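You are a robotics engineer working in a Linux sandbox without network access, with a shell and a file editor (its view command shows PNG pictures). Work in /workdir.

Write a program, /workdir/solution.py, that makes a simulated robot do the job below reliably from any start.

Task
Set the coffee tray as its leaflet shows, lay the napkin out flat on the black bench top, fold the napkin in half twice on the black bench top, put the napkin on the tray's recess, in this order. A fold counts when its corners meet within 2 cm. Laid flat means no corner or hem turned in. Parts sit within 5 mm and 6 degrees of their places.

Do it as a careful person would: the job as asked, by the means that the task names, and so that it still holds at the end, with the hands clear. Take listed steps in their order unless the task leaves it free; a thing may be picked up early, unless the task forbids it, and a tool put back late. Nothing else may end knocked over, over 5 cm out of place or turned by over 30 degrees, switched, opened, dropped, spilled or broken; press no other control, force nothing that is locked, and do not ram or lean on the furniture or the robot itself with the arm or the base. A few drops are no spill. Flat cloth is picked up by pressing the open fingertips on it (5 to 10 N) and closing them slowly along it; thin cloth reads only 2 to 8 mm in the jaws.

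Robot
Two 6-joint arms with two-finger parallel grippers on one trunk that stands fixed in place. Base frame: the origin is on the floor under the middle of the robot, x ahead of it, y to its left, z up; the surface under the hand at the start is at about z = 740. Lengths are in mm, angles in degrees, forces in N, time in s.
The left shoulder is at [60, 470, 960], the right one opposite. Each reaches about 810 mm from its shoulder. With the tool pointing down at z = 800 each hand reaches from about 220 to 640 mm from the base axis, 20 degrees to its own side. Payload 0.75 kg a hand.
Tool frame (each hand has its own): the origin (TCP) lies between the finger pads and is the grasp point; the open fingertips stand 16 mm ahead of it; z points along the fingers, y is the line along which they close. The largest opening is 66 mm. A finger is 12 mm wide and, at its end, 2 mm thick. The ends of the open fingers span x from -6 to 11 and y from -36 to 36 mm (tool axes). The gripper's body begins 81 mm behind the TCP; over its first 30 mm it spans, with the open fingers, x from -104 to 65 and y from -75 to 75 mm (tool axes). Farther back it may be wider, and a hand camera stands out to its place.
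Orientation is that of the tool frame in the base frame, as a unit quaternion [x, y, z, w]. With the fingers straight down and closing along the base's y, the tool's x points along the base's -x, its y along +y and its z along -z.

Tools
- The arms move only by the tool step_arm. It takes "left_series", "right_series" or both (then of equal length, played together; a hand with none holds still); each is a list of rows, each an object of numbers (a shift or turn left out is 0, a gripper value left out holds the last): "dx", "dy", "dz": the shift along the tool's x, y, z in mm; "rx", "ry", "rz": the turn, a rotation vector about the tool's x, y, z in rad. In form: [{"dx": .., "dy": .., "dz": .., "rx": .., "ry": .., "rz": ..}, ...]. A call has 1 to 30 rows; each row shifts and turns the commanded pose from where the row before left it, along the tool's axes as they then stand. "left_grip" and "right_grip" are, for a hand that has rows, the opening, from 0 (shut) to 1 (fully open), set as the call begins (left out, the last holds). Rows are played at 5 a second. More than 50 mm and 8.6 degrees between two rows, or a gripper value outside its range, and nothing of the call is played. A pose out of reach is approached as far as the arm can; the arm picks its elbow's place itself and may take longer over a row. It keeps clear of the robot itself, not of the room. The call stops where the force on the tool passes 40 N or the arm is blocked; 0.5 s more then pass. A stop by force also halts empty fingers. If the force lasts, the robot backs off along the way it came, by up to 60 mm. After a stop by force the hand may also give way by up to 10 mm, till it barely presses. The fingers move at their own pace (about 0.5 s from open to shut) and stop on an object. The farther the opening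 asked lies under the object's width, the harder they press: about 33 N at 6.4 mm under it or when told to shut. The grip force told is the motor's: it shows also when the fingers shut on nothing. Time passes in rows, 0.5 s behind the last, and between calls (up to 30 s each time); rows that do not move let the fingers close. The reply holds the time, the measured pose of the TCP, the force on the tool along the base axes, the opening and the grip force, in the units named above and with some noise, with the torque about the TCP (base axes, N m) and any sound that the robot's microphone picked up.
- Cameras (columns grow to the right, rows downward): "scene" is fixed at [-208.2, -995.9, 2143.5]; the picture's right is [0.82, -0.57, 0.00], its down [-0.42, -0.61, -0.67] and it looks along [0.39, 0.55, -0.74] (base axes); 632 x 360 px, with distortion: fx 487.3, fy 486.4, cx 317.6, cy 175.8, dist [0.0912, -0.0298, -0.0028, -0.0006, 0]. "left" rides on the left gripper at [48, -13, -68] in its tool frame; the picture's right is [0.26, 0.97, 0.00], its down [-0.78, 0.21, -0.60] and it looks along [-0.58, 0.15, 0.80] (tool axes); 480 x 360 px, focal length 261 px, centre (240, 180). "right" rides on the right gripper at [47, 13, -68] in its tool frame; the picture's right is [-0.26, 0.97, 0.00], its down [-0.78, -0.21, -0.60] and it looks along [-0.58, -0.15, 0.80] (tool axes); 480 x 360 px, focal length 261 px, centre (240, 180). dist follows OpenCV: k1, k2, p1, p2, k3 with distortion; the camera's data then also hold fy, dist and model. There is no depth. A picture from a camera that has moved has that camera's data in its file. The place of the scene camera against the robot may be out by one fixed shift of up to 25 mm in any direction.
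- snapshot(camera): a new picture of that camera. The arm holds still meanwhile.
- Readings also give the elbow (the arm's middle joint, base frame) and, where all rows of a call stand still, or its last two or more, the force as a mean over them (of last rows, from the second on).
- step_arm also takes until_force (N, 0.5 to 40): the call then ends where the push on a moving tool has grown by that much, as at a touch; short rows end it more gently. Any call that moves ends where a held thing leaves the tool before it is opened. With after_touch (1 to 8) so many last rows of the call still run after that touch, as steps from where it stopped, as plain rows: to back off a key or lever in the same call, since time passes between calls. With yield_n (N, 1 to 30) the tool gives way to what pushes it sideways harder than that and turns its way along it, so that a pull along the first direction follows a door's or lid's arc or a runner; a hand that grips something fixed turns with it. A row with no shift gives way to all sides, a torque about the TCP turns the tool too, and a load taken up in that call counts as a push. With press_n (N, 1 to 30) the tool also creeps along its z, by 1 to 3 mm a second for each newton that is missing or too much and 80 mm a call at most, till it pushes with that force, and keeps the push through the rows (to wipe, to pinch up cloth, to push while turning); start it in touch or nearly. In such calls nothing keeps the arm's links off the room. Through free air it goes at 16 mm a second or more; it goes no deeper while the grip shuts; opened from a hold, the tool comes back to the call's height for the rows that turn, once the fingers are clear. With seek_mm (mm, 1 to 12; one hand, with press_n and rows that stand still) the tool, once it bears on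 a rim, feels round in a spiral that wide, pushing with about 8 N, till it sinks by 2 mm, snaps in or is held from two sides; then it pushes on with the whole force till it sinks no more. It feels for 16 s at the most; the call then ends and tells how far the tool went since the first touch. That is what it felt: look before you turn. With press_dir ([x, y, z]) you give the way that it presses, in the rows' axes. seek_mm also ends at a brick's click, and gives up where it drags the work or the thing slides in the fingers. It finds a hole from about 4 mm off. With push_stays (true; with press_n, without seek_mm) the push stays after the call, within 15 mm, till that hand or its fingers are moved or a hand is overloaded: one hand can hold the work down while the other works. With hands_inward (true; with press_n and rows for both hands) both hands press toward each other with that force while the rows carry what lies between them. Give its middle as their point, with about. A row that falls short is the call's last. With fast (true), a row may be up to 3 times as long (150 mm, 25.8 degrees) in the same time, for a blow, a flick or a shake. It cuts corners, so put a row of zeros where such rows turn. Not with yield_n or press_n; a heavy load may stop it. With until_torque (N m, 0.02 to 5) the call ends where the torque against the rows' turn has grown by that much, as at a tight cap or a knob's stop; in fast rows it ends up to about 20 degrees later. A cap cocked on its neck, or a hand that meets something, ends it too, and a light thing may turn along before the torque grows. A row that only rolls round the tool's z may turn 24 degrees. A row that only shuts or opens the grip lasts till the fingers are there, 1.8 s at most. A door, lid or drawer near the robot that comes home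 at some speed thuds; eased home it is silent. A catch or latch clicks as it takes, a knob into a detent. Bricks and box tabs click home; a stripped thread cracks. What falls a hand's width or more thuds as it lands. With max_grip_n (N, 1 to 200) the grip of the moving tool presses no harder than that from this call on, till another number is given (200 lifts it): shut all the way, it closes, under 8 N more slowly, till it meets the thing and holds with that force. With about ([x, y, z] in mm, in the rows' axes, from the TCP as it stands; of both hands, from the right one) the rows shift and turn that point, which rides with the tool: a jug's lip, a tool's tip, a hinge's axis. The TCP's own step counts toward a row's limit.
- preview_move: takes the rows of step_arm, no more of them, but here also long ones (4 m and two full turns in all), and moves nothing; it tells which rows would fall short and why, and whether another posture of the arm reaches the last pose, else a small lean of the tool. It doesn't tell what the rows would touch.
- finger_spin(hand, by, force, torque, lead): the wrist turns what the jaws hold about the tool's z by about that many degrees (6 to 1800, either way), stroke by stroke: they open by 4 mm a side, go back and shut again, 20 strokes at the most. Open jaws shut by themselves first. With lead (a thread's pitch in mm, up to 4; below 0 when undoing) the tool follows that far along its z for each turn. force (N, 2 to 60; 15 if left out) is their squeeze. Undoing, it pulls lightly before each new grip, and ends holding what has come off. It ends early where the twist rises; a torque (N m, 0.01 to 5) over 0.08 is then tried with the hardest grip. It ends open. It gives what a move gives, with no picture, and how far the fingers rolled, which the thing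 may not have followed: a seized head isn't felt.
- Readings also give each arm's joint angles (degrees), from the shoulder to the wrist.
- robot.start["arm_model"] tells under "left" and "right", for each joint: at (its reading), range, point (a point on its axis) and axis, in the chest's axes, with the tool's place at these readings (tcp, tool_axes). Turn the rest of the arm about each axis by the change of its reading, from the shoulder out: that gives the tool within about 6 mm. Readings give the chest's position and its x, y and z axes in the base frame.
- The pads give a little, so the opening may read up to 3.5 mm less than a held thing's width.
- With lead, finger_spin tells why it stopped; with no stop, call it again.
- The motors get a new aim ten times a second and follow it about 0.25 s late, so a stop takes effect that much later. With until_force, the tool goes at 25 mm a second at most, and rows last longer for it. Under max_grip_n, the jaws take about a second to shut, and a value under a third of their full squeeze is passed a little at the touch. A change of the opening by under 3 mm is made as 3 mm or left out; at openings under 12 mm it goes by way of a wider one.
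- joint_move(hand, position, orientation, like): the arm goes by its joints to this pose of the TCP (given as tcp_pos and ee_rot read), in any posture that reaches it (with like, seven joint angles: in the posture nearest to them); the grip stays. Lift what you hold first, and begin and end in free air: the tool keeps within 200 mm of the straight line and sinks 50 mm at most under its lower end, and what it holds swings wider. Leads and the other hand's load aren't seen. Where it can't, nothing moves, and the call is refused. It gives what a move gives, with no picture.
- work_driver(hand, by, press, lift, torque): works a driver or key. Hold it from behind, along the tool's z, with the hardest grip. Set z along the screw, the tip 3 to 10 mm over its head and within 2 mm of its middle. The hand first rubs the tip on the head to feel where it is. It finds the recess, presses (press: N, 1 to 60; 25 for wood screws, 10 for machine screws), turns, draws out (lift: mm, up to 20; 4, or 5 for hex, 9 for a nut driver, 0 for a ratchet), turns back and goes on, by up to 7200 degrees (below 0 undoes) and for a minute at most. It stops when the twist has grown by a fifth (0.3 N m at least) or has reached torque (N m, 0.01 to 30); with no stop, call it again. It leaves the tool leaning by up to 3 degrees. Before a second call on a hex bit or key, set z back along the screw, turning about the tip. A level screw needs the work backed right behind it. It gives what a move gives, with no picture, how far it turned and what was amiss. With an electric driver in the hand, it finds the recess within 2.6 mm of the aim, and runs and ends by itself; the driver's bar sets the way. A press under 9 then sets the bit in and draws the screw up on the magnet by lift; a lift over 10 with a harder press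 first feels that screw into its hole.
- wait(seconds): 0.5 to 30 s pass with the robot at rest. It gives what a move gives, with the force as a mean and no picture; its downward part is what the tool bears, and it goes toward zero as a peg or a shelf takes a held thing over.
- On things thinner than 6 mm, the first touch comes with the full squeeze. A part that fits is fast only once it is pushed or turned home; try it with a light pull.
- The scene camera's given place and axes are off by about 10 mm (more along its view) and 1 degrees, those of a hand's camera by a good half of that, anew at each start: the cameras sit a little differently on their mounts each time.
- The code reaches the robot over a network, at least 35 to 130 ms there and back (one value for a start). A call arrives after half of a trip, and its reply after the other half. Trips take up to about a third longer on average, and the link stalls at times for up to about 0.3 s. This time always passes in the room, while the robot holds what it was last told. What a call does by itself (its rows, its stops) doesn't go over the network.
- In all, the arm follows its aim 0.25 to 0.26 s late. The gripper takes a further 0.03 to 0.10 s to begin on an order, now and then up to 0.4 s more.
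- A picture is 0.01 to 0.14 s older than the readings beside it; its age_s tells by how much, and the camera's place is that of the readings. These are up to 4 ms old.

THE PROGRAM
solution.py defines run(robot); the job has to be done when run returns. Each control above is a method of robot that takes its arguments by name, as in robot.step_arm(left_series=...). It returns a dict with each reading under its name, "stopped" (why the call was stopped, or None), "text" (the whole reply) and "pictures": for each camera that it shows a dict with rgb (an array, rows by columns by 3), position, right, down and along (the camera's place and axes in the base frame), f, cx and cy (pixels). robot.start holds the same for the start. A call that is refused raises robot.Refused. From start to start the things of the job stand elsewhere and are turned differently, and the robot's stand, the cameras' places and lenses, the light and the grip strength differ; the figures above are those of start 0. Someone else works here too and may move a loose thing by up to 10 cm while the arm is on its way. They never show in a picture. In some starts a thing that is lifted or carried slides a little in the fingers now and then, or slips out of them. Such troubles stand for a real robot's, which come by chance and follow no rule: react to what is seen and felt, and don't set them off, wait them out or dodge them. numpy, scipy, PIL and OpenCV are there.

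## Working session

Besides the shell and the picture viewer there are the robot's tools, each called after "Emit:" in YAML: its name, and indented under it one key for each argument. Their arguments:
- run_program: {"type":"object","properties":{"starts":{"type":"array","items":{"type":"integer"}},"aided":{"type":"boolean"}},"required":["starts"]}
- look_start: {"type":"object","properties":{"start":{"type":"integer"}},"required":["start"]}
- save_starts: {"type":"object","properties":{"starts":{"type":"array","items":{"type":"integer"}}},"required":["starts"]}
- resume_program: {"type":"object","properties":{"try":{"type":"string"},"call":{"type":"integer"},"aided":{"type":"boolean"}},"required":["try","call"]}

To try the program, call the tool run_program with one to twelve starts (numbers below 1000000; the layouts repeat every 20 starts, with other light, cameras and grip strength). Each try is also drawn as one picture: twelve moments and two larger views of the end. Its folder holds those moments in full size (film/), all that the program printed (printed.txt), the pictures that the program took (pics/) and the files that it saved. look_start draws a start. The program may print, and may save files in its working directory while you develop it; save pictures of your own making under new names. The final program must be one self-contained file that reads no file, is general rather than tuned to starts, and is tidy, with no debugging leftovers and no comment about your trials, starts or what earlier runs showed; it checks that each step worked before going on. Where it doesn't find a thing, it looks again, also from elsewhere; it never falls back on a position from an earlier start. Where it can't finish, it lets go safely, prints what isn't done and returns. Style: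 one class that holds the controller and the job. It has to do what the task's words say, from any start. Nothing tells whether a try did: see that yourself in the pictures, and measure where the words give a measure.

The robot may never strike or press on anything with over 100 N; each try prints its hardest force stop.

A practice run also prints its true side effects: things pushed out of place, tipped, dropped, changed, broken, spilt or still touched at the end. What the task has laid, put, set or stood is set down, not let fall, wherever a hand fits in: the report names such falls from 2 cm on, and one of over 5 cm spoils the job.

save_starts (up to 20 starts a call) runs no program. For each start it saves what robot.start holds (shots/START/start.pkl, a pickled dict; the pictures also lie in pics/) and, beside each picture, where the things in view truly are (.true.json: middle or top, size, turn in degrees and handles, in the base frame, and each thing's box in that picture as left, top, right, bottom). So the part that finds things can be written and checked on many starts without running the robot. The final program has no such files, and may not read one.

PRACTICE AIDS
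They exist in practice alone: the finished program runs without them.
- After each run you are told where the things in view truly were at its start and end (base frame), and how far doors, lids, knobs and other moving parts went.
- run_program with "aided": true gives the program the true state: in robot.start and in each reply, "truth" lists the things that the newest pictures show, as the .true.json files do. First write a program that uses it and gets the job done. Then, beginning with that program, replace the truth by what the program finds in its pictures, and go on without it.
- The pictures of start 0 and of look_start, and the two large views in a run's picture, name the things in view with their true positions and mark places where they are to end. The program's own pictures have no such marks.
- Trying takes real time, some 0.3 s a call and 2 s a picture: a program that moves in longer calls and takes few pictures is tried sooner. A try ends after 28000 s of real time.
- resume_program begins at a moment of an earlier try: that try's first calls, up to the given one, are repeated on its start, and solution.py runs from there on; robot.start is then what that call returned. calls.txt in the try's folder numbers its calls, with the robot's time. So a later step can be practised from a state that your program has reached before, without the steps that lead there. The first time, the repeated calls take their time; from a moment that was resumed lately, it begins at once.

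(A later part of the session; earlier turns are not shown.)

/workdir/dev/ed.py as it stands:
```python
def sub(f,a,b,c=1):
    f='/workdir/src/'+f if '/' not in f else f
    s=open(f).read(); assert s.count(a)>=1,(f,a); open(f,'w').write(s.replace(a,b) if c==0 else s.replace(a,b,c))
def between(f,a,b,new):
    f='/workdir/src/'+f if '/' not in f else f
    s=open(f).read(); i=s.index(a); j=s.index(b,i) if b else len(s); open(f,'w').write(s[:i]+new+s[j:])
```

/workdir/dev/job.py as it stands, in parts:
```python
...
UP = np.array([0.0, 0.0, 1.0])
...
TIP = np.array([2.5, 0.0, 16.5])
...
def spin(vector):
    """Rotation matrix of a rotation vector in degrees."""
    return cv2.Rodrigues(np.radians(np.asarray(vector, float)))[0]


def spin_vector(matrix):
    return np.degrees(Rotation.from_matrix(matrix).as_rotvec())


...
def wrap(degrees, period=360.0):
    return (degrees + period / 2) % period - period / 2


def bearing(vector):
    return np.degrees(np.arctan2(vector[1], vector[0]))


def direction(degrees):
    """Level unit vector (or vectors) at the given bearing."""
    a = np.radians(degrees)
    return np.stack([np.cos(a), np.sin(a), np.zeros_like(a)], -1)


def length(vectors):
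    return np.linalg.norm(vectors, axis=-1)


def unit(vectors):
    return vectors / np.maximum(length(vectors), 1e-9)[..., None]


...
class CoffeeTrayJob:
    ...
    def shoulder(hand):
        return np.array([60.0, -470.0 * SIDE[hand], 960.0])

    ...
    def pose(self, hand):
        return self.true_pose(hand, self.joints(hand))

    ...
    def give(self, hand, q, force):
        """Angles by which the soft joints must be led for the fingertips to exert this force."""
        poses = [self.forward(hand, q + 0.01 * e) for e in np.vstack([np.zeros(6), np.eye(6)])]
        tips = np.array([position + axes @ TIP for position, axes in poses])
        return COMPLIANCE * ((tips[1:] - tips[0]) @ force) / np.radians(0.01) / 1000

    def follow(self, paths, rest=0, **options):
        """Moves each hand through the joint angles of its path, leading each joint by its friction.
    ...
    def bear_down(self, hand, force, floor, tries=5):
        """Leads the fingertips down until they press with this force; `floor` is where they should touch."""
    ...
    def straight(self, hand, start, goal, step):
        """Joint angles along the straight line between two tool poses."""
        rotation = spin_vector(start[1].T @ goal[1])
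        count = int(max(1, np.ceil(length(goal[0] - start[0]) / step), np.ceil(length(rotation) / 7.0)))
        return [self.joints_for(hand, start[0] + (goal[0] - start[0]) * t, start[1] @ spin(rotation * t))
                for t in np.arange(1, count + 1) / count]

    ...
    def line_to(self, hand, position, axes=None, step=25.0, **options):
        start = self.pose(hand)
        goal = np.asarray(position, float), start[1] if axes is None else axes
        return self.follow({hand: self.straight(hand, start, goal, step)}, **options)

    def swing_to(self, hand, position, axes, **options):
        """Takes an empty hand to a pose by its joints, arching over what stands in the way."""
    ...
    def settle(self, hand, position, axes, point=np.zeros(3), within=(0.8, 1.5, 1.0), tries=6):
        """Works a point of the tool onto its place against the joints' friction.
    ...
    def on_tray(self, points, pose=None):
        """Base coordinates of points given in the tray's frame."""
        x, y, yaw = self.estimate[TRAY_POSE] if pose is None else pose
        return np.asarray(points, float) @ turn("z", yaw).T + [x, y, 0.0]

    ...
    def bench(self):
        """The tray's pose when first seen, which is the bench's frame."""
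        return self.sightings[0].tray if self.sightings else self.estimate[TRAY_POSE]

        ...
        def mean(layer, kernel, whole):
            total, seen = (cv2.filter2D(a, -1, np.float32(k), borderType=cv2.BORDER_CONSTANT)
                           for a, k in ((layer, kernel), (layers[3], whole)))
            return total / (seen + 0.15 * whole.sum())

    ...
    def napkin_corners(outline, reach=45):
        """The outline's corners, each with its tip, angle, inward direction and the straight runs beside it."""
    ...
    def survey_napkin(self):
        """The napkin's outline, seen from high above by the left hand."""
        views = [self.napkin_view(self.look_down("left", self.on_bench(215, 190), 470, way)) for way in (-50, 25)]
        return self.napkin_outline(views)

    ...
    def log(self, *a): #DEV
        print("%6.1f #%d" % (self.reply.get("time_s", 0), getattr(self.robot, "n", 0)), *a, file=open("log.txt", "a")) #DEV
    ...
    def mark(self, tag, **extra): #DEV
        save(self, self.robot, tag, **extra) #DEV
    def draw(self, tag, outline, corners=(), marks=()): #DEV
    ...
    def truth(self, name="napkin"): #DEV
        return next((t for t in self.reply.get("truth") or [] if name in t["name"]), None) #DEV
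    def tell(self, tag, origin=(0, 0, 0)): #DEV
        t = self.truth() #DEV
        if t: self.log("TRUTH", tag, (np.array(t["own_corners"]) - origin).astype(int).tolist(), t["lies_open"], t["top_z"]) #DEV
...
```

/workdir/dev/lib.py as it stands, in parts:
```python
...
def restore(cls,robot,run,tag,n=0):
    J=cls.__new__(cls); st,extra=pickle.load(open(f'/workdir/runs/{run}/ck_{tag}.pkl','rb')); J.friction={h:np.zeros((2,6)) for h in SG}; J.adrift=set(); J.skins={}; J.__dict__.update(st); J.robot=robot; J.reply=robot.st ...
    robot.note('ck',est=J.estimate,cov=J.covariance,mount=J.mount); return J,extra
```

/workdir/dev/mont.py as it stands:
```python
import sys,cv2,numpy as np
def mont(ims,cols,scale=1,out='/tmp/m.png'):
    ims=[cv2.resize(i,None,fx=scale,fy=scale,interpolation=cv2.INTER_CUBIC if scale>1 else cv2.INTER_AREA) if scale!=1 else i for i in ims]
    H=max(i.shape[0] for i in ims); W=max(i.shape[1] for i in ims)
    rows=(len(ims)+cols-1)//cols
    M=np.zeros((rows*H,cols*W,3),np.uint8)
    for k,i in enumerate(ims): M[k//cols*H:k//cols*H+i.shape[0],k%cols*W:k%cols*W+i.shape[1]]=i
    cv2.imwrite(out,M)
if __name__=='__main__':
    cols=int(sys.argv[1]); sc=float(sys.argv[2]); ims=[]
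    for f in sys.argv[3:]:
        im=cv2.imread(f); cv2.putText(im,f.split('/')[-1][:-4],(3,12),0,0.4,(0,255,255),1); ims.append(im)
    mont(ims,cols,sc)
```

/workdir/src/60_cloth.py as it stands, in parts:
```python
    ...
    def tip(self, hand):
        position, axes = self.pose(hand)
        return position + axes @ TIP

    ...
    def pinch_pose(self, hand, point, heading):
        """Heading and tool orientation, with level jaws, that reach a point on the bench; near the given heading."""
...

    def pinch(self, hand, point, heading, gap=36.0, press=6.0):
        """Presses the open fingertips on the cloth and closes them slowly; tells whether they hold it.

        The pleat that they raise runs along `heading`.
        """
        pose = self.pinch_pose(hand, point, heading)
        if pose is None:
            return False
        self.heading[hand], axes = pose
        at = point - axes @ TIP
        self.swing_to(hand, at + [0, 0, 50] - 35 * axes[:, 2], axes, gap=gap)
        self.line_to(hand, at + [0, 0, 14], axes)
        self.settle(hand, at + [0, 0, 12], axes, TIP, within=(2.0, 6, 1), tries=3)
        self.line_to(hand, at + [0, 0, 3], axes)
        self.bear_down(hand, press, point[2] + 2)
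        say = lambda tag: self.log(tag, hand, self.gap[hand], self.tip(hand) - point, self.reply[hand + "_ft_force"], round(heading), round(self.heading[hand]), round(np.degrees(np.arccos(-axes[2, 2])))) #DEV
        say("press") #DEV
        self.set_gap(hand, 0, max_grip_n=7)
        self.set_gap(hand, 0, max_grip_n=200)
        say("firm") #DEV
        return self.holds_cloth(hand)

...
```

```bash
cd /workdir; cat runs/024_start0/log.txt | grep -v calibrate | cut -c1-200; ls runs/024_start0 runs/025_start0 runs/026_start0; python3 dev/mont.py 4 0.8 runs/024_start0/map_*start.png runs/024_start0/map_*half.png runs/024_start0/map_*end.png runs/024_start2/map_*end.png runs/024_start2/map_*start.png runs/024_start2/map_*half.png runs/023_start9/map_*half.png runs/023_start9/map_*end.png
```

```text
  56.9 #30 CHECKPOINT cal call 30
  62.1 #34 TRUTH start [[496, 313, 742], [491, 222, 740], [450, 119, 741], [461, 116, 743]] 0.21 803.0
  71.4 #40 press left 36.0 [ 1.85 -0.42  5.65] [-6.0, 3.6, 7.2] -103 -103 0
  75.3 #42 firm left 2.0 [ 2.66 -1.74  4.65] [-3.9, 2.3, 4.5] -103 -103 0
  84.9 #44 TRUTH kite [[552, 236, 741], [514, 203, 741], [345, 234, 741], [461, 230, 741]] 0.3 785.0
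 102.9 #49 TRUTH kite [[449, 179, 743], [446, 125, 741], [274, 162, 743], [403, 125, 745]] 0.3 778.0
 113.4 #57 press right 36.0 [1.52 1.84 6.4 ] [-0.8, -2.9, 8.2] 33 57 30
 117.1 #59 firm right 2.0 [4.43 0.53 6.38] [0.1, -1.6, 11.2] 33 57 30
 120.9 #61 stretch 231.4459168660838 234 {'left': 1.7, 'right': 2.0}
 122.0 #62 stretch 251.4459168660838 252 {'left': 1.7, 'right': 2.0}
 122.8 #63 stretch 271.4459168660838 267 {'left': 1.7, 'right': 2.0}
 123.7 #64 stretch 291.4459168660838 283 {'left': 1.7, 'right': 2.0}
 124.6 #65 stretch 311.4459168660838 293 {'left': 1.7, 'right': 2.0}
 129.8 #66 TRUTH half [[533, 436, 748], [415, 288, 741], [408, 68, 759], [369, 303, 741]] 0.47 772.0
 138.2 #72 CHECKPOINT half call 72
 146.4 #78 press left 36.0 [-0.55 -0.33  1.28] [-2.7, 1.5, 10.4] -6 -6 0
 150.6 #80 firm left 2.0 [-0.22 -0.52  1.28] [1.5, -1.2, 9.6] -6 -6 0
 150.6 #80 CHECKPOINT two call 80
 155.9 #81 TRUTH hang [[599, 381, 808], [609, 112, 791], [592, 95, 1000], [614, 343, 1009]] 0.11 1043.0
 155.9 #81 [ 613.13  328.52 1028.15] [ 606.24   96.13 1026.56]
 155.9 #82 TRUTH hang [[604, 382, 807], [608, 111, 791], [592, 95, 1000], [614, 343, 1009]] 0.11 1043.0
 160.6 #83 laid {'left': 2.0, 'right': 2.0} [284.38 334.1  744.82] [285.29  99.94 748.06]
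 160.6 #83 CHECKPOINT laid call 83
 180.2 #95 TRUTH end [[507, 376, 757], [522, 96, 753], [255, 84, 747], [284, 363, 742]] 0.83 769.0
 180.2 #95 CHECKPOINT flat call 95
runs/024_start0:
calls.txt
ck_cal.pkl
ck_flat.pkl
ck_half.pkl
ck_laid.pkl
ck_two.pkl
film
film.png
log.pkl
log.txt
map_034_start.png
map_036_near.png
map_046_near.png
map_051_near.png
map_053_near.png
map_072_half.png
map_074_near.png
map_095_end.png
peek_082_hang.png
pics
printed.txt
solution.py

runs/025_start0:
calls.txt
ck_lay1.pkl
film
film.png
log.pkl
log.txt
map_101_wait.png
map_128_strokes.png
map_157_lay1.png
peek_145_hang.png
pics
printed.txt
solution.py

runs/026_start0:
calls.txt
film
film.png
log.pkl
log.txt
peek_097_c.png
peek_099_c.png
peek_101_c.png
peek_103_c.png
peek_105_c.png
pics
printed.txt
solution.py[ WARN:0@0.026] global loadsave.cpp:275 findDecoder imread_('runs/023_start9/map_*half.png'): can't open/read file: check file path/integrity
[ WARN:0@0.026] global loadsave.cpp:275 findDecoder imread_('runs/023_start9/map_*end.png'): can't open/read file: check file path/integrity
Traceback (most recent call last):
  File "/workdir/dev/mont.py", line 13, in <module>
    mont(ims,cols,sc)
    ~~~~^^^^^^^^^^^^^
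  File "/workdir/dev/mont.py", line 3, in mont
    ims=[cv2.resize(i,None,fx=scale,fy=scale,interpolation=cv2.INTER_CUBIC if scale>1 else cv2.INTER_AREA) if scale!=1 else i for i in ims]
         ~~~~~~~~~~^^^^^^^^^^^^^^^^^^^^^^^^^^^^^^^^^^^^^^^^^^^^^^^^^^^^^^^^^^^^^^^^^^^^^^^^^^^^^^^^^^^^^^^
cv2.error: OpenCV(4.12.0) /io/opencv/modules/imgproc/src/resize.cpp:4208: error: (-215:Assertion failed) !ssize.empty() in function 'resize'
```

View /tmp/m.png

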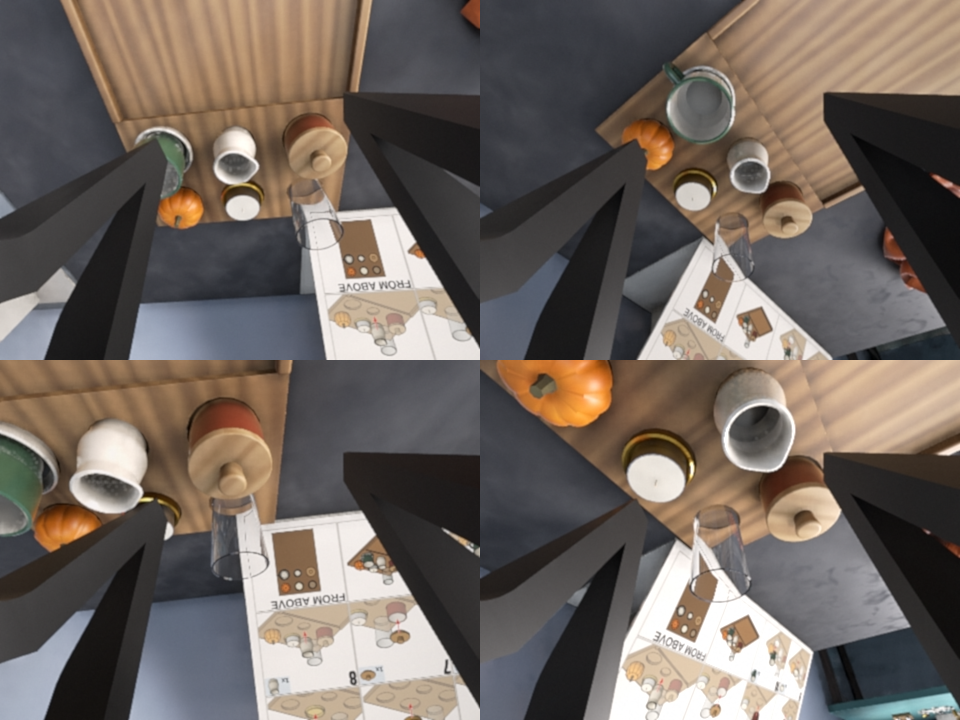

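View /workdir/runs/024_start0/film.png

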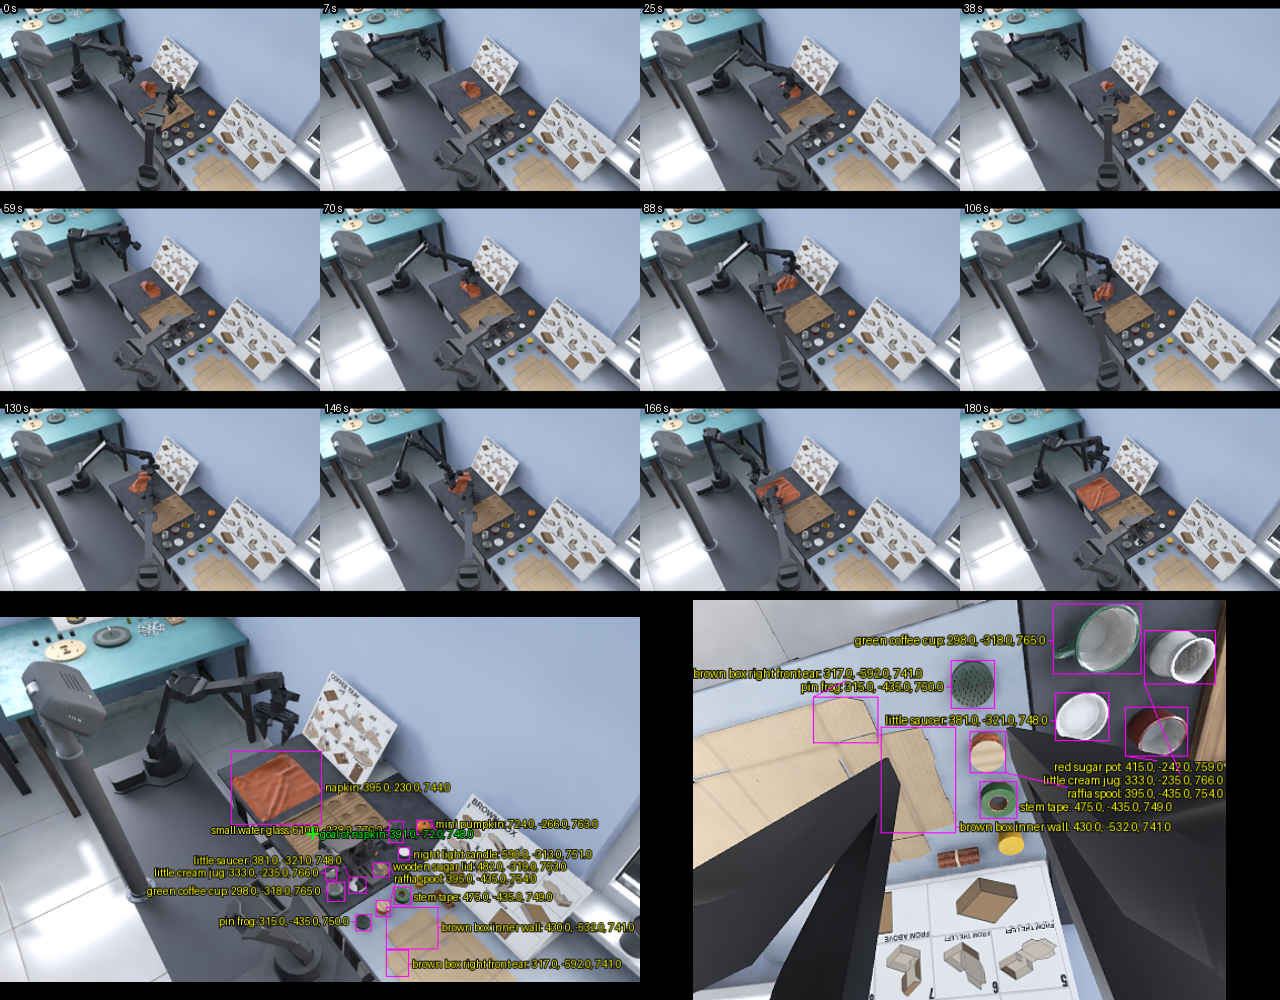

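```bash
cd /workdir; python3 dev/mont.py 4 0.7 runs/024_start0/map_*start.png runs/024_start0/map_051*.png runs/024_start0/map_*half.png runs/024_start0/map_*end.png runs/024_start2/map_*half.png runs/024_start2/map_*end.png runs/025_start0/map_128*.png runs/025_start0/map_157*.png;  cp /tmp/m.png /tmp/m1.png; python3 dev/mont.py 3 0.9 runs/026_start0/peek*; cat runs/025_start0/log.txt | cut -c1-170
```

```text
 180.3 #95 TRUTH t0 [[507, 376, 757], [522, 96, 753], [255, 84, 747], [284, 363, 742]] 0.83 769.0
 210.9 #96 TRUTH wait [[507, 376, 757], [522, 96, 753], [255, 84, 747], [284, 363, 742]] 0.83 769.0
 241.6 #97 TRUTH wait [[507, 376, 757], [522, 96, 753], [255, 84, 747], [284, 363, 742]] 0.83 769.0
 247.4 #101 TRUTH wait [[507, 376, 757], [522, 96, 753], [255, 84, 747], [284, 363, 742]] 0.83 769.0
 247.4 #101 area 0.867
 266.4 #108 stroke end [-0.44 -1.35  1.49] [3.8, -1.7, -4.2]
 267.6 #109 TRUTH stroke [[506, 382, 757], [521, 101, 753], [254, 88, 749], [271, 369, 741]] 0.85 768.0
 282.9 #114 stroke end [ -5.29 -19.1    2.22] [-10.4, -3.6, 8.7]
 284.1 #115 TRUTH stroke [[535, 413, 755], [534, 146, 754], [264, 103, 746], [313, 376, 741]] 0.76 763.0
 292.3 #119 STOPPED None ['row 10 (row 10: joint 2 at its end (1 is at the shoulder); short by 5.0 mm and 0.0 degrees)']
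 292.3 #119 stroke end [-25.05  10.93   2.04] [-11.7, 8.6, 3.9]
 293.9 #120 TRUTH stroke [[560, 390, 752], [556, 107, 754], [287, 88, 742], [313, 367, 741]] 0.85 762.0
 308.7 #128 TRUTH strokes [[560, 390, 751], [554, 107, 754], [281, 88, 743], [313, 367, 741]] 0.85 762.0
 308.7 #128 area 0.896
 318.3 #134 press right 35.7 [ 1.4  -0.52  4.22] [-2.8, -6.4, 7.0] 83 83 12
 322.2 #136 firm right 2.0 [1.1  0.03 4.41] [-0.9, -1.2, 7.5] 83 83 12
 331.2 #141 press left 36.0 [-0.33  0.27  1.11] [0.1, 0.1, 8.2] -97 -97 0
 337.6 #143 firm left 1.7 [1.19 0.14 1.25] [0.9, -0.2, 8.9] -97 -97 0
 343.5 #144 TRUTH hang [[608, 411, 819], [627, 138, 785], [602, 93, 1009], [594, 360, 1035]] 0.12 1051.0
 343.5 #144 {'left': 1.7, 'right': 2.0} 216.19473164432614
 343.5 #145 TRUTH hang [[602, 409, 818], [620, 136, 784], [602, 93, 1009], [593, 360, 1035]] 0.11 1050.0
 366.0 #157 TRUTH lay1 [[505, 422, 749], [540, 136, 754], [296, 92, 751], [257, 350, 751]] 0.8 760.0
 366.0 #157 area 0.839
 366.0 #157 CHECKPOINT lay1 call 157
```

View /tmp/m1.png

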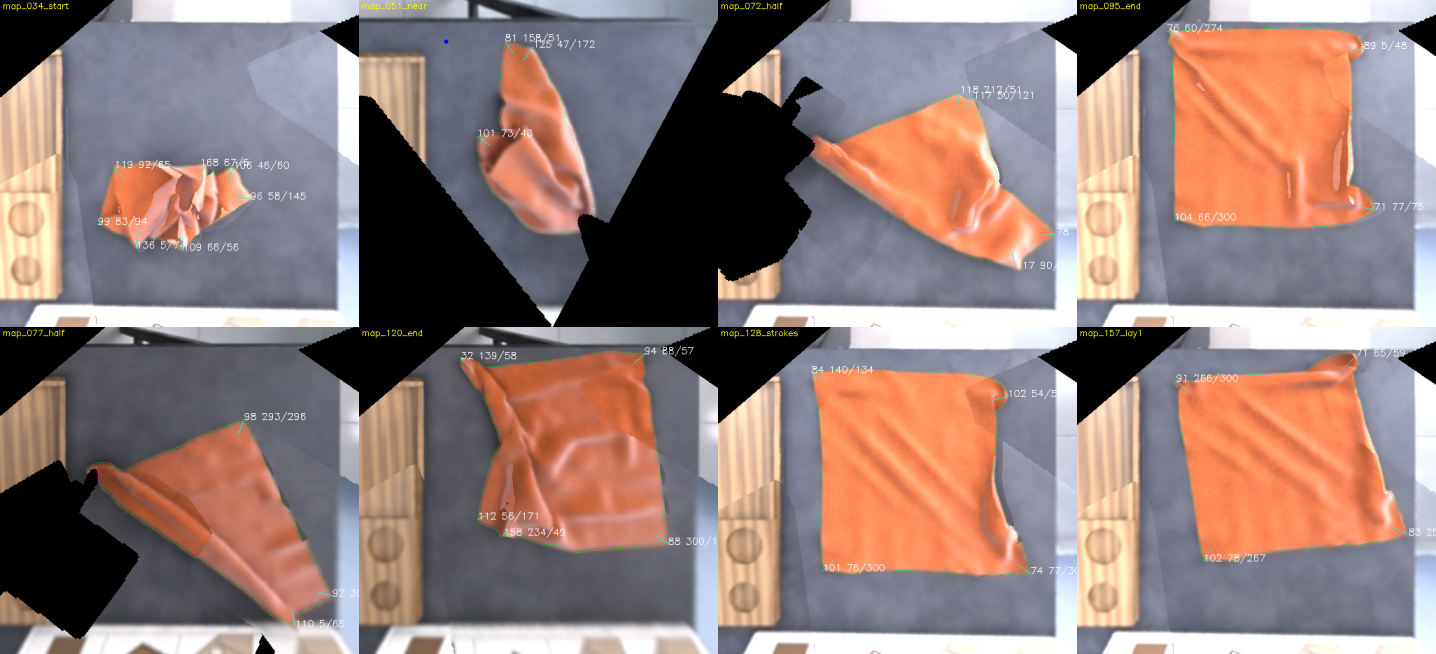

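View /tmp/m.png

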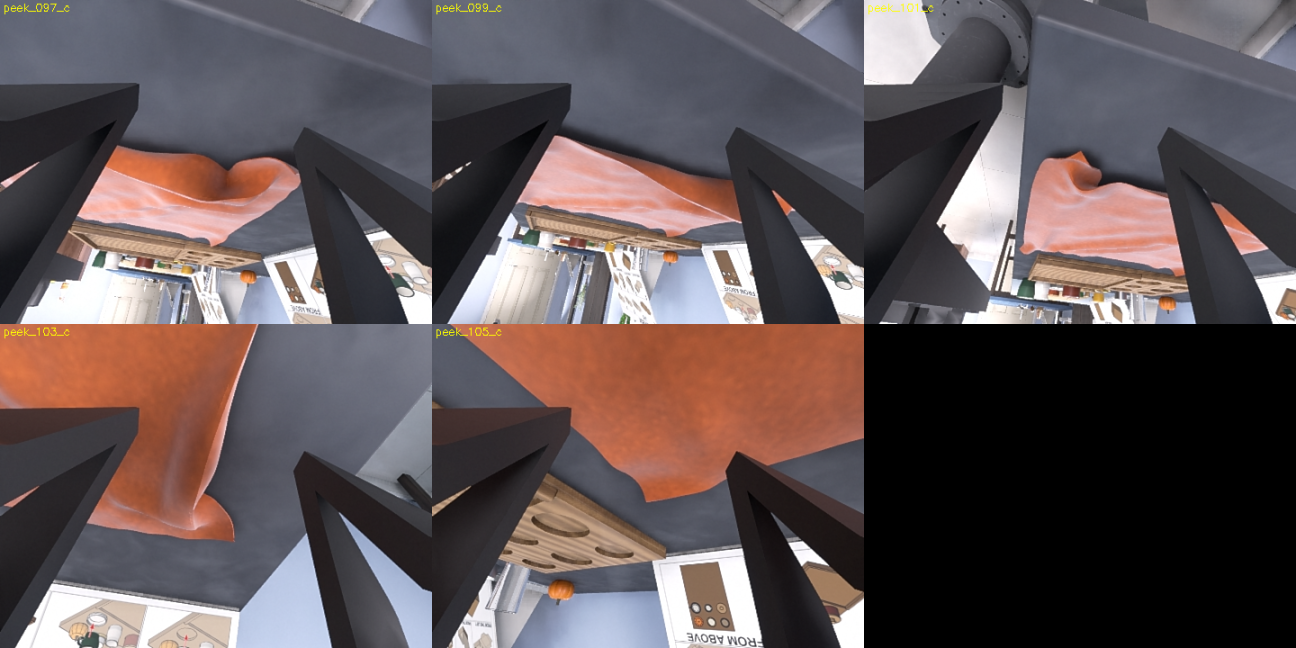

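```bash
cd /workdir; for r in 011 012 013 014 015 016 017 018 019 020; do for d in runs/${r}_*; do echo "== $d"; grep -h TRUTH $d/log.txt 2>/dev/null | awk '{printf "%s:%s:%s ", $2,$4,$(NF-1)}'; echo; done; done; cat exp/cloth3.py exp/cloth4.py exp/cloth5.py exp/cloth6.py
```

```text
== runs/011_start3

== runs/012_start0

== runs/013_start0

== runs/013_start2

== runs/014_start2

== runs/015_start2

== runs/016_start2

== runs/017_start2

== runs/018_start2

== runs/019_start2

== runs/020_start2

exec(open('/workdir/exp/common.py').read())
def run(robot):
    robot=Rec(robot); J,e=restore(CoffeeTrayJob,robot,'013_start2','kite',44); x=X(J,robot); P=x.P
    C=x.W(e['N']['own_corners']); d=unit(at_height(C[0]-C[2],0)); g=at_height(C[2]+22*d,740)
    J.pinch('right',g,bearing(d)); hr=J.heading['right']; hl=J.heading['left']; print(hr,hl)
    J.carry({'right':[(g+[0,0,150],hr),(P(500,150,290),hr)],'left':[(J.tip('left')+[-20,0,150],hl),(P(500,480,290),hl)]})
    x.shot('scene')
    J.carry({'right':[(P(520,135,280),hr)],'left':[(P(520,490,280),hl)]}); J.log(J.gap,J.reply['left_ft_force'],J.reply['right_ft_force'])
    x.shot('scene');x.shot('right');x.shot('left')
    J.carry({'right':[(P(540,135,205),hr),(P(400,135,70),hr),(P(275,135,6),hr)],'left':[(P(540,490,205),hl),(P(400,490,70),hl),(P(275,490,6),hl)]})
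    x.release('left'); N=x.look(); save(J,robot,'tri',N=N)
    C=x.W(N['own_corners']); c=x.W(N['centre']); k=1 if C[1,2]>=C[3,2] else 3; d=unit(at_height(c-C[k],0)); g=at_height(C[k]+22*d,740)
    J.pinch('left',g,bearing(d)); hl=J.heading['left']
    J.carry({'left':[(g+[-20,0,60],hl),(g+[-80,0,120],hl)]}); x.shot('right'); x.shot('scene')
exec(open('/workdir/exp/common.py').read())
def run(robot):
    robot=Rec(robot); J,e=restore(CoffeeTrayJob,robot,'014_start2','tri',61); x=X(J,robot); P=x.P; N=e['N']
    for k in range(4):
        C=x.W(N['own_corners']); c=x.W(N['centre']); d=unit(at_height(c-C[1],0)); g=at_height(C[1]+20*d,740)
        ok=J.pinch('left',g,bearing(d),gap=26+4*k); hl=J.heading['left']
        if ok: break
        x.release('left'); N=x.shot('left')
    hr=J.heading['right']; print(hr,hl)
    J.carry({'left':[(g+[-10,0,80],hl),(P(450,330,250),hl),(P(480,390,340),hl)],'right':[(P(290,140,80),hr),(P(420,140,250),hr),(P(480,140,340),hr)]})
    J.log(J.gap,J.reply['left_ft_force'],J.reply['right_ft_force']); x.shot('scene')
    J.carry({'right':[(P(590,140,300),hr),(P(590,140,270),hr),(P(430,140,80),hr),(P(285,140,4),hr)],'left':[(P(590,392,300),hl),(P(590,392,270),hl),(P(430,392,80),hl),(P(285,392,4),hl)]})
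    x.shot('scene')
    x.release('left'); x.release('right'); J.park('right'); N=x.look(); save(J,robot,'flat',N=N)
exec(open('/workdir/exp/common.py').read())
def run(robot):
    robot=Rec(robot); J,e=restore(CoffeeTrayJob,robot,'015_start2','flat',98); x=X(J,robot); P=x.P; N=e['N']
    J.pinch('left',P(450,460),0,gap=30); x.release('left')
    tests=[((500,370),0,20,6,7),((500,290),0,30,6,7),((500,210),0,40,6,7),((440,370),45,30,6,7),((440,290),90,30,3,7),((440,210),0,30,6,200),((320,370),0,40,3,200),((320,290),45,40,6,7)]
    for (a,b),hd,gap,press,slow in tests:
        print('---',a,b,hd,gap,press,slow)
        R=tool_axes(75,35); J.swing_to('right',J.aim('right',P(a,b),230,R),R,gap=66)
        ok=J.pinch('left',P(a,b),hd,gap=gap,press=press,slow=slow); p,R=J.pose('left'); J.line_to('left',p+[0,0,15]); print(ok,J.gap['left']); x.shot('right')
        J.line_to('left',p+[0,0,0],press=3); x.release('left',gap=gap)
    J.park('right'); x.look()
exec(open('/workdir/exp/common.py').read())
def run(robot):
    robot=Rec(robot); J,e=restore(CoffeeTrayJob,robot,'015_start2','flat',98); x=X(J,robot); P=x.P; N=e['N']
    C=x.W(N['own_corners'])
    for h,k,d in (('right',2,45),('left',1,-45)):
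        g=at_height(C[k]+34*direction(d),740)
        for t in range(3):
            if J.pinch(h,g,d+90,gap=36): break
            x.release(h)
    hr,hl=J.heading['right'],J.heading['left']; w=length((J.tip('left')-J.tip('right'))[:2]); print(hr,hl,w); w=236
    def both(pts,**kw): J.carry({'right':[(P(a,160,z),hr) for a,z in pts],'left':[(P(a,160+w,z),hl) for a,z in pts]},**kw)
    both([(320,100),(420,250),(500,310),(630,310)]); J.log(J.gap,J.reply['left_ft_force'],J.reply['right_ft_force']); x.shot('scene')
    both([(630,275),(555,245),(400,90),(295,3)])
    x.shot('scene')
    for h in SIDE:
        J.bear_down(h,3,742); J.set_gap(h,44); J.log(J.tip(h)); x.release(h,44)
    J.park('right'); N=x.look(); save(J,robot,'flat',N=N); print(J.friction)
```

```bash
cd /workdir; for r in 015 016 017 018 019 020; do for d in runs/${r}_*; do echo "== $d"; grep -h -i "open\|truth\|\[\[" $d/printed.txt | cut -c1-150 | tail -7; done; done; cat exp/cloth7.py; ls runs/018_start2 runs/019_start2 runs/020_start2
```

```text
== runs/015_start2
 111.1 #70 [[281.0, 339.0, 761.0], [473.0, 132.0, 741.0], [267.0, -44.0, 761.0], [434.0, 144.0, 741.0]] 0.47 770.0 20
 125.1 #81 [[300.0, 340.0, 768.0], [480.0, 128.0, 741.0], [267.0, -43.0, 762.0], [434.0, 139.0, 741.0]] 0.47 774.0 50
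 138.0 #89 [[476.0, 242.0, 801.0], [487.0, 212.0, 1090.0], [470.0, -44.0, 1085.0], [495.0, -27.0, 815.0]] 0.15 1090.0 77
 142.9 #91 [[557.0, 246.0, 741.0], [292.0, 214.0, 756.0], [276.0, -36.0, 759.0], [514.0, -15.0, 741.0]] 0.87 761.0 89
 152.5 #98 [[556.0, 246.0, 741.0], [268.0, 234.0, 753.0], [260.0, -32.0, 759.0], [514.0, -15.0, 741.0]] 0.89 759.0 97
== runs/016_start2
 206.0 #141 [[566.0, 224.0, 742.0], [278.0, 238.0, 753.0], [273.0, -52.0, 741.0], [525.0, 15.0, 741.0]] 0.84 774.0 52
 220.4 #153 [[567.0, 226.0, 742.0], [278.0, 238.0, 753.0], [274.0, -52.0, 741.0], [529.0, 9.0, 741.0]] 0.86 757.0 65
 239.5 #165 [[567.0, 227.0, 741.0], [278.0, 238.0, 753.0], [274.0, -52.0, 741.0], [529.0, 9.0, 741.0]] 0.86 757.0 83
 260.3 #180 [[567.0, 227.0, 741.0], [279.0, 236.0, 753.0], [276.0, -52.0, 741.0], [523.0, 22.0, 741.0]] 0.85 776.0 105
 273.6 #193 [[567.0, 227.0, 741.0], [279.0, 236.0, 753.0], [270.0, -51.0, 741.0], [525.0, 3.0, 741.0]] 0.89 755.0 115
 290.3 #205 [[567.0, 227.0, 741.0], [279.0, 236.0, 753.0], [270.0, -51.0, 741.0], [525.0, 3.0, 741.0]] 0.88 755.0 128
 302.1 #211 [[567.0, 227.0, 741.0], [279.0, 236.0, 753.0], [270.0, -51.0, 741.0], [525.0, 3.0, 741.0]] 0.88 755.0 137
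== runs/017_start2
 179.5 #112 [[690.0, 283.0, 829.0], [611.0, 231.0, 1024.0], [635.0, -25.0, 1038.0], [619.0, 32.0, 790.0]] 0.16 1052.0 49
 183.8 #114 [[540.0, 277.0, 741.0], [271.0, 234.0, 742.0], [295.0, -26.0, 751.0], [532.0, 14.0, 741.0]] 0.92 754.0 61
 200.9 #125 [[536.0, 277.0, 741.0], [252.0, 229.0, 745.0], [278.0, -31.0, 752.0], [532.0, 14.0, 741.0]] 0.92 757.0 79
{'left': array([[-0.04, -0.06, -0.08,  0.1 ,  0.03, -0.06],
       [-0.06, -0.06, -0.04,  0.05,  0.08, -0.06]]), 'right': array([[ 0.08, -0.08,  0.16,  0.  ,  0.12,  0.11],
== runs/018_start2
 206.1 #129 [[536.0, 277.0, 741.0], [252.0, 229.0, 745.0], [278.0, -31.0, 752.0], [532.0, 14.0, 741.0]] 0.92 757.0 4
 208.3 #131 [[536.0, 277.0, 741.0], [252.0, 229.0, 745.0], [278.0, -31.0, 752.0], [532.0, 14.0, 741.0]] 0.92 757.0 6
 210.4 #133 [[536.0, 277.0, 741.0], [252.0, 229.0, 745.0], [278.0, -31.0, 752.0], [532.0, 14.0, 741.0]] 0.92 757.0 8
 219.8 #144 [[536.0, 277.0, 741.0], [252.0, 229.0, 745.0], [278.0, -31.0, 752.0], [532.0, 14.0, 741.0]] 0.92 757.0 14
 227.8 #151 [[534.0, 280.0, 741.0], [252.0, 229.0, 745.0], [292.0, -45.0, 753.0], [523.0, 57.0, 741.0]] 0.88 762.0 22
 239.2 #163 [[532.0, 282.0, 741.0], [252.0, 229.0, 745.0], [292.0, -45.0, 753.0], [525.0, 55.0, 741.0]] 0.89 758.0 31
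 240.0 #165 [[532.0, 282.0, 741.0], [252.0, 229.0, 745.0], [292.0, -45.0, 753.0], [525.0, 55.0, 741.0]] 0.89 758.0 32
== runs/019_start2
== runs/020_start2
 213.0 #131 [[535.0, 276.0, 741.0], [252.0, 230.0, 745.0], [276.0, -51.0, 748.0], [532.0, 14.0, 741.0]] 0.95 752.0 11
 224.4 #138 [[535.0, 276.0, 741.0], [252.0, 230.0, 745.0], [277.0, -51.0, 748.0], [504.0, 31.0, 741.0]] 0.9 760.0 22
 234.0 #146 [[544.0, 261.0, 741.0], [257.0, 233.0, 746.0], [268.0, -51.0, 749.0], [530.0, -7.0, 741.0]] 0.96 752.0 33
 236.3 #148 [[544.0, 261.0, 741.0], [257.0, 233.0, 746.0], [268.0, -51.0, 749.0], [530.0, -7.0, 741.0]] 0.96 752.0 35
exec(open('/workdir/exp/common.py').read())
def run(robot):
    robot=Rec(robot); J,e=restore(CoffeeTrayJob,robot,'017_start2','flat',125); x=X(J,robot); P=x.P; N=e['N']
    C=x.W(N['own_corners']); C[:,2]=740
    d=direction(-135); x.stroke('left',C[2]-60*d,C[2]+25*d,0,z=4); x.close(C[2],d=200)
    d=direction(-45); x.stroke('left',C[3]+15*d,C[3]-45*d,3); x.close(C[3],d=200)
    x.stroke('left',C[3]-30*d,C[3]+30*d,3); x.close(C[3],d=200)
    x.look()
runs/018_start2:
calls.txt
film
film.png
log.pkl
pics
printed.txt
solution.py

runs/019_start2:
calls.txt
film
film.png
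log.pkl
pics
printed.txt
solution.py

runs/020_start2:
calls.txt
film
film.png
log.pkl
pics
printed.txt
solution.py
```

```bash
cd /workdir; cat dev/build.py; python3 - <<'E'
import sys; sys.path.insert(0,'dev')
from ed import *
sub('60_cloth.py','''    def pinch(self, hand, point, heading, gap=36.0, press=6.0):''','''    def hover(self, hand, point, axes, gap, height=12.0):
        """Brings the fingertips down to just over a point on the bench."""
        at = point - axes @ TIP
        if length((self.tip(hand) - point)[:2]) > 60 or length(spin_vector(self.pose(hand)[1].T @ axes)) > 25:
            self.swing_to(hand, at + 50 * UP - 30 * axes[:, 2], axes, gap=gap)
        self.line_to(hand, at + (height + 14) * UP, axes, gap=gap)
        self.line_to(hand, at + (height + 1) * UP, axes, step=8, rest=2)
        self.settle(hand, at + height * UP, axes, TIP, within=(2.0, max(1.0, height / 3), 1.0), tries=4)

    def touch_down(self, hand, point, axes, gap, force):
        """Presses the fingertips on a point of the cloth."""
        self.hover(hand, point, axes, gap)
        self.line_to(hand, point + 3 * UP - axes @ TIP, axes, step=5)
        return self.bear_down(hand, force, point[2] + 2)

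    def slide(self, hand, shift, force=0.0, step=10.0, **options):
        """Moves the fingertips level by `shift`, bearing down with the given force."""
        start = self.pose(hand)
        path = self.straight(hand, start, (start[0] + shift, start[1]), step)
        return self.follow({hand: [q + self.give(hand, q, -force * UP) for q in path]}, **options)

    def pinch(self, hand, point, heading, gap=36.0, press=6.0):''')
between('60_cloth.py','        at = point - axes @ TIP\n        self.swing_to(hand, at + [0, 0, 50] - 35','        say = lambda','        self.touch_down(hand, point, axes, gap, press)\n')
E
cat > exp/common.py <<'E'
class X:
    def __init__(s,J,robot): s.J=J; s.robot=robot; s.ty=round((J.estimate[35]+72)/100)*100-72
    def W(s,p):
        "truth -> calibrated world"
        return s.J.on_tray(np.array(p,float)-[460,s.ty,0])
    def C(s):
        C=s.W(s.J.truth()['own_corners']); C[:,2]=740; return C
    def look(s,tag):
        J=s.J; o=J.survey_napkin(); K=J.napkin_corners(o); J.draw(tag,o,K); J.tell(tag); J.log('area',round(o.area/290**2,3)); return o
    def spread(s,a,way,roll=0,force=4,h='left'):
        J=s.J; d=direction(way); hd,R=J.pinch_pose(h,a+30*d,way+90 if abs(wrap(way+90-bearing(a-J.shoulder(h))))<90 else way-90); J.heading[h]=hd
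        R=spin(roll*np.cross(d,UP))@R
        J.touch_down(h,a,R,4,force); t0=J.tip(h); f0=J.reply[h+'_ft_force']
        J.slide(h,30*d,force,gap=66,rest=2); J.log('spread',hd,t0-a,f0,J.tip(h)-a-30*d,J.reply[h+'_ft_force'])
        J.line_to(h,J.pose(h)[0]+[0,0,50]); J.tell('spread')
    def iron(s,a,way,run,z=3,h='left',gap=0):
        J=s.J; d=direction(way); hd,R=J.pinch_pose(h,a+run*d,way+90 if abs(wrap(way+90-bearing(a-J.shoulder(h))))<90 else way-90); J.heading[h]=hd
        J.hover(h,a,R,gap,z); t0=J.tip(h); J.slide(h,run*d); J.log('iron',hd,t0-a,J.tip(h)-a-run*d,J.reply[h+'_ft_force'])
        J.line_to(h,J.pose(h)[0]+[0,0,50]); J.tell('iron')
E
cat > exp/r1.py <<'E'
exec(open('/workdir/exp/common.py').read())
def run(robot):
    robot=Rec(robot); J,e=restore(CoffeeTrayJob,robot,'024_start0','flat',95); x=X(J,robot)
    x.look('a'); C=x.C()
    for X_ in (400,450,350): x.spread(x.W([X_,318,740]),90,roll=2)
    x.look('b'); C=x.C(); c=C.mean(0)
    for k in range(4):
        d=unit(C[k]-c); x.spread(C[k]-45*d,bearing(d),roll=2)
    x.look('c'); C=x.C(); c=C.mean(0)
    for k in range(4):
        d=unit(C[k]-c); x.spread(C[k]-60*d,bearing(d),roll=0)
    x.look('d'); J.mark('d')
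E
python3 dev/build.py exp/r1.py
```

```text
"""build.py [experiment.py] : concatenates src into solution.py; with an experiment, appends it and records calls; 'final' strips #DEV lines"""
import sys,glob
src=''.join(open(f).read() for f in sorted(glob.glob('/workdir/src/*.py')))
arg=sys.argv[1] if len(sys.argv)>1 else None
open('/workdir/dev/job.py','w').write(src)
if arg=='final':
    open('/workdir/solution.py','w').write(''.join(l for l in src.splitlines(True) if '#DEV' not in l))
elif arg:
    pre="\nimport sys, time, pickle; sys.path.insert(0,'/workdir/dev')\nfrom lib import Rec, save, restore\nnp.set_printoptions(precision=2,suppress=True,linewidth=200)\n"
    open('/workdir/solution.py','w').write(src+pre+open(arg).read())
# undefined names / methods
import ast,builtins,re
code=open('/workdir/solution.py').read()
if "common.py" in code: code+='\n'+open('/workdir/exp/common.py').read()
tree=ast.parse(code); known=set(dir(builtins))
for n in ast.walk(tree):
    if isinstance(n,(ast.FunctionDef,ast.ClassDef)): known.add(n.name)
    elif isinstance(n,ast.alias): known.add((n.asname or n.name).split('.')[0])
glob_=set(known)|{n.id for st in tree.body if not isinstance(st,(ast.FunctionDef,ast.ClassDef)) for n in ast.walk(st) if isinstance(n,ast.Name)}
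def check(fn):
    loc={n.id for n in ast.walk(fn) if isinstance(n,ast.Name) and isinstance(n.ctx,ast.Store)}|{n.arg for n in ast.walk(fn) if isinstance(n,ast.arg)}|{n.name for n in ast.walk(fn) if isinstance(n,ast.ExceptHandler)}
    for n in ast.walk(fn):
        if isinstance(n,ast.Name) and n.id not in loc|glob_: print('UNDEFINED',n.id,'in',fn.name)
for st in tree.body:
    if isinstance(st,ast.FunctionDef): check(st)
    if isinstance(st,ast.ClassDef):
        for f in st.body:
            if isinstance(f,ast.FunctionDef): check(f)
attrs={n.attr for n in ast.walk(tree) if isinstance(n,ast.Attribute) and isinstance(n.ctx,ast.Store)}|known
for n in ast.walk(tree):
    if isinstance(n,ast.Attribute) and isinstance(n.value,ast.Name) and n.value.id in('self','J') and n.attr not in attrs and not n.attr.startswith('__'): print('NO ATTRIBUTE',n.attr,n.lineno)
```

Emit:
resume_program:
  try: "024_start0"
  call: 95
  aided: true

```text
start 0: the program crashed; ended at 180 s after 0 calls; force stops 0; side effects: none; picture: runs/036_start0/film.png
truly, at the start (base frame, mm): small water glass middle [610.0, -238.0, 776.0], turned -57.0 degrees; brass candle dish middle [503.0, -238.0, 746.0], turned -80.0 degrees; mini pumpkin middle [724.0, -266.0, 763.0], turned -94.0 degrees; red sugar pot middle [415.0, -242.0, 759.0], turned -90.0 degrees; little cream jug middle [333.0, -235.0, 766.0], turned -163.0 degrees; little saucer middle [381.0, -321.0, 748.0], turned -96.0 degrees; green coffee cup middle [298.0, -318.0, 765.0], turned -84.0 degrees; wooden sugar lid middle [482.0, -319.0, 753.0], turned -84.0 degrees; night light candle middle [590.0, -313.0, 751.0], turned -112.0 degrees; napkin middle [500.0, 206.0, 757.0], its own corners [[496.0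, 313.0, 742.0], [491.0, 222.0, 740.0], [450.0, 119.0, 741.0], [461.0, 116.0, 743.0]], 21% lying open; black bench top top [545.0, 33.0, 740.0], turned 90.0 degrees; tray's recess top [391.0, -72.0, 748.0], turned -90.0 degrees; oak coffee tray middle [460.0, -72.0, 749.0], turned -90.0 degrees; raffia spool middle [395.0, -435.0, 754.0], turned -90.0 degrees; pin frog middle [315.0, -435.0, 750.0], turned -90.0 degrees; stem tape middle [475.0, -435.0, 749.0], turned -90.0 degrees
truly, at the end (base frame, mm): small water glass middle [610.0, -238.0, 776.0], turned -57.0 degrees; mini pumpkin middle [724.0, -266.0, 763.0], turned -94.0 degrees; red sugar pot middle [415.0, -242.0, 759.0], turned -90.0 degrees; little cream jug middle [333.0, -235.0, 766.0], turned -163.0 degrees; little saucer middle [381.0, -321.0, 748.0], turned -96.0 degrees; green coffee cup middle [298.0, -318.0, 765.0], turned -84.0 degrees; wooden sugar lid middle [482.0, -319.0, 753.0], turned -84.0 degrees; night light candle middle [590.0, -313.0, 751.0], turned -112.0 degrees; napkin middle [395.0, 230.0, 744.0], its own corners [[507.0, 376.0, 757.0], [522.0, 96.0, 753.0], [255.0, 84.0, 747.0], [284.0, 363.0, 742.0]], 83% lying open; black bench top top [545.0, 33.0, 740.0], turned 90.0 degrees; tray's recess top [391.0, -72.0, 748.0], turned -90.0 degrees; pin frog middle [315.0, -435.0, 750.0], turned -90.0 degrees; raffia spool middle [395.0, -435.0, 754.0], turned -90.0 degrees; brown box right front ear middle [317.0, -592.0, 741.0], turned to -0.0 degrees (shut 90.0, open 0.0); brown box inner wall middle [430.0, -532.0, 741.0], turned to -0.0 degrees (shut 90.0, open 0.0); stem tape middle [475.0, -435.0, 749.0], turned -90.0 degrees
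truly, parts that move: brown box right front ear turns from 90 (shut) to 0 (open) degrees: -0 at the start, -0 to -0 on the way, -0 at the end; brown box inner wall turns from 90 (shut) to 0 (open) degrees: -0 at the start, -0 to -0 on the way, -0 at the end
Traceback (most recent call last):
  File "solution.py", line 1636, in run
    x.look('a'); C=x.C()
    ~~~~~~^^^^^
  File "<string>", line 9, in look
  File "solution.py", line 1471, in survey_napkin
    views = [self.napkin_view(self.look_down("left", self.on_bench(215, 190), 470, way)) for way in (-50, 25)]
                                                     ~~~~~~~~~~~~~^^^^^^^^^^
  File "solution.py", line 1295, in on_bench
    return self.on_tray([BENCH_FREE[0, 0] + u, BENCH_FREE[0, 1] + v, BENCH_Z + height], self.bench)
                                                                                        ^^^^^^^^^^
  File "solution.py", line 525, in bench
    return self.sightings[0].tray if self.sightings else self.estimate[TRAY_POSE]
                                     ^^^^^^^^^^^^^^
AttributeError: 'CoffeeTrayJob' object has no attribute 'sightings'. Did you mean: 'sighting_miss'?
```

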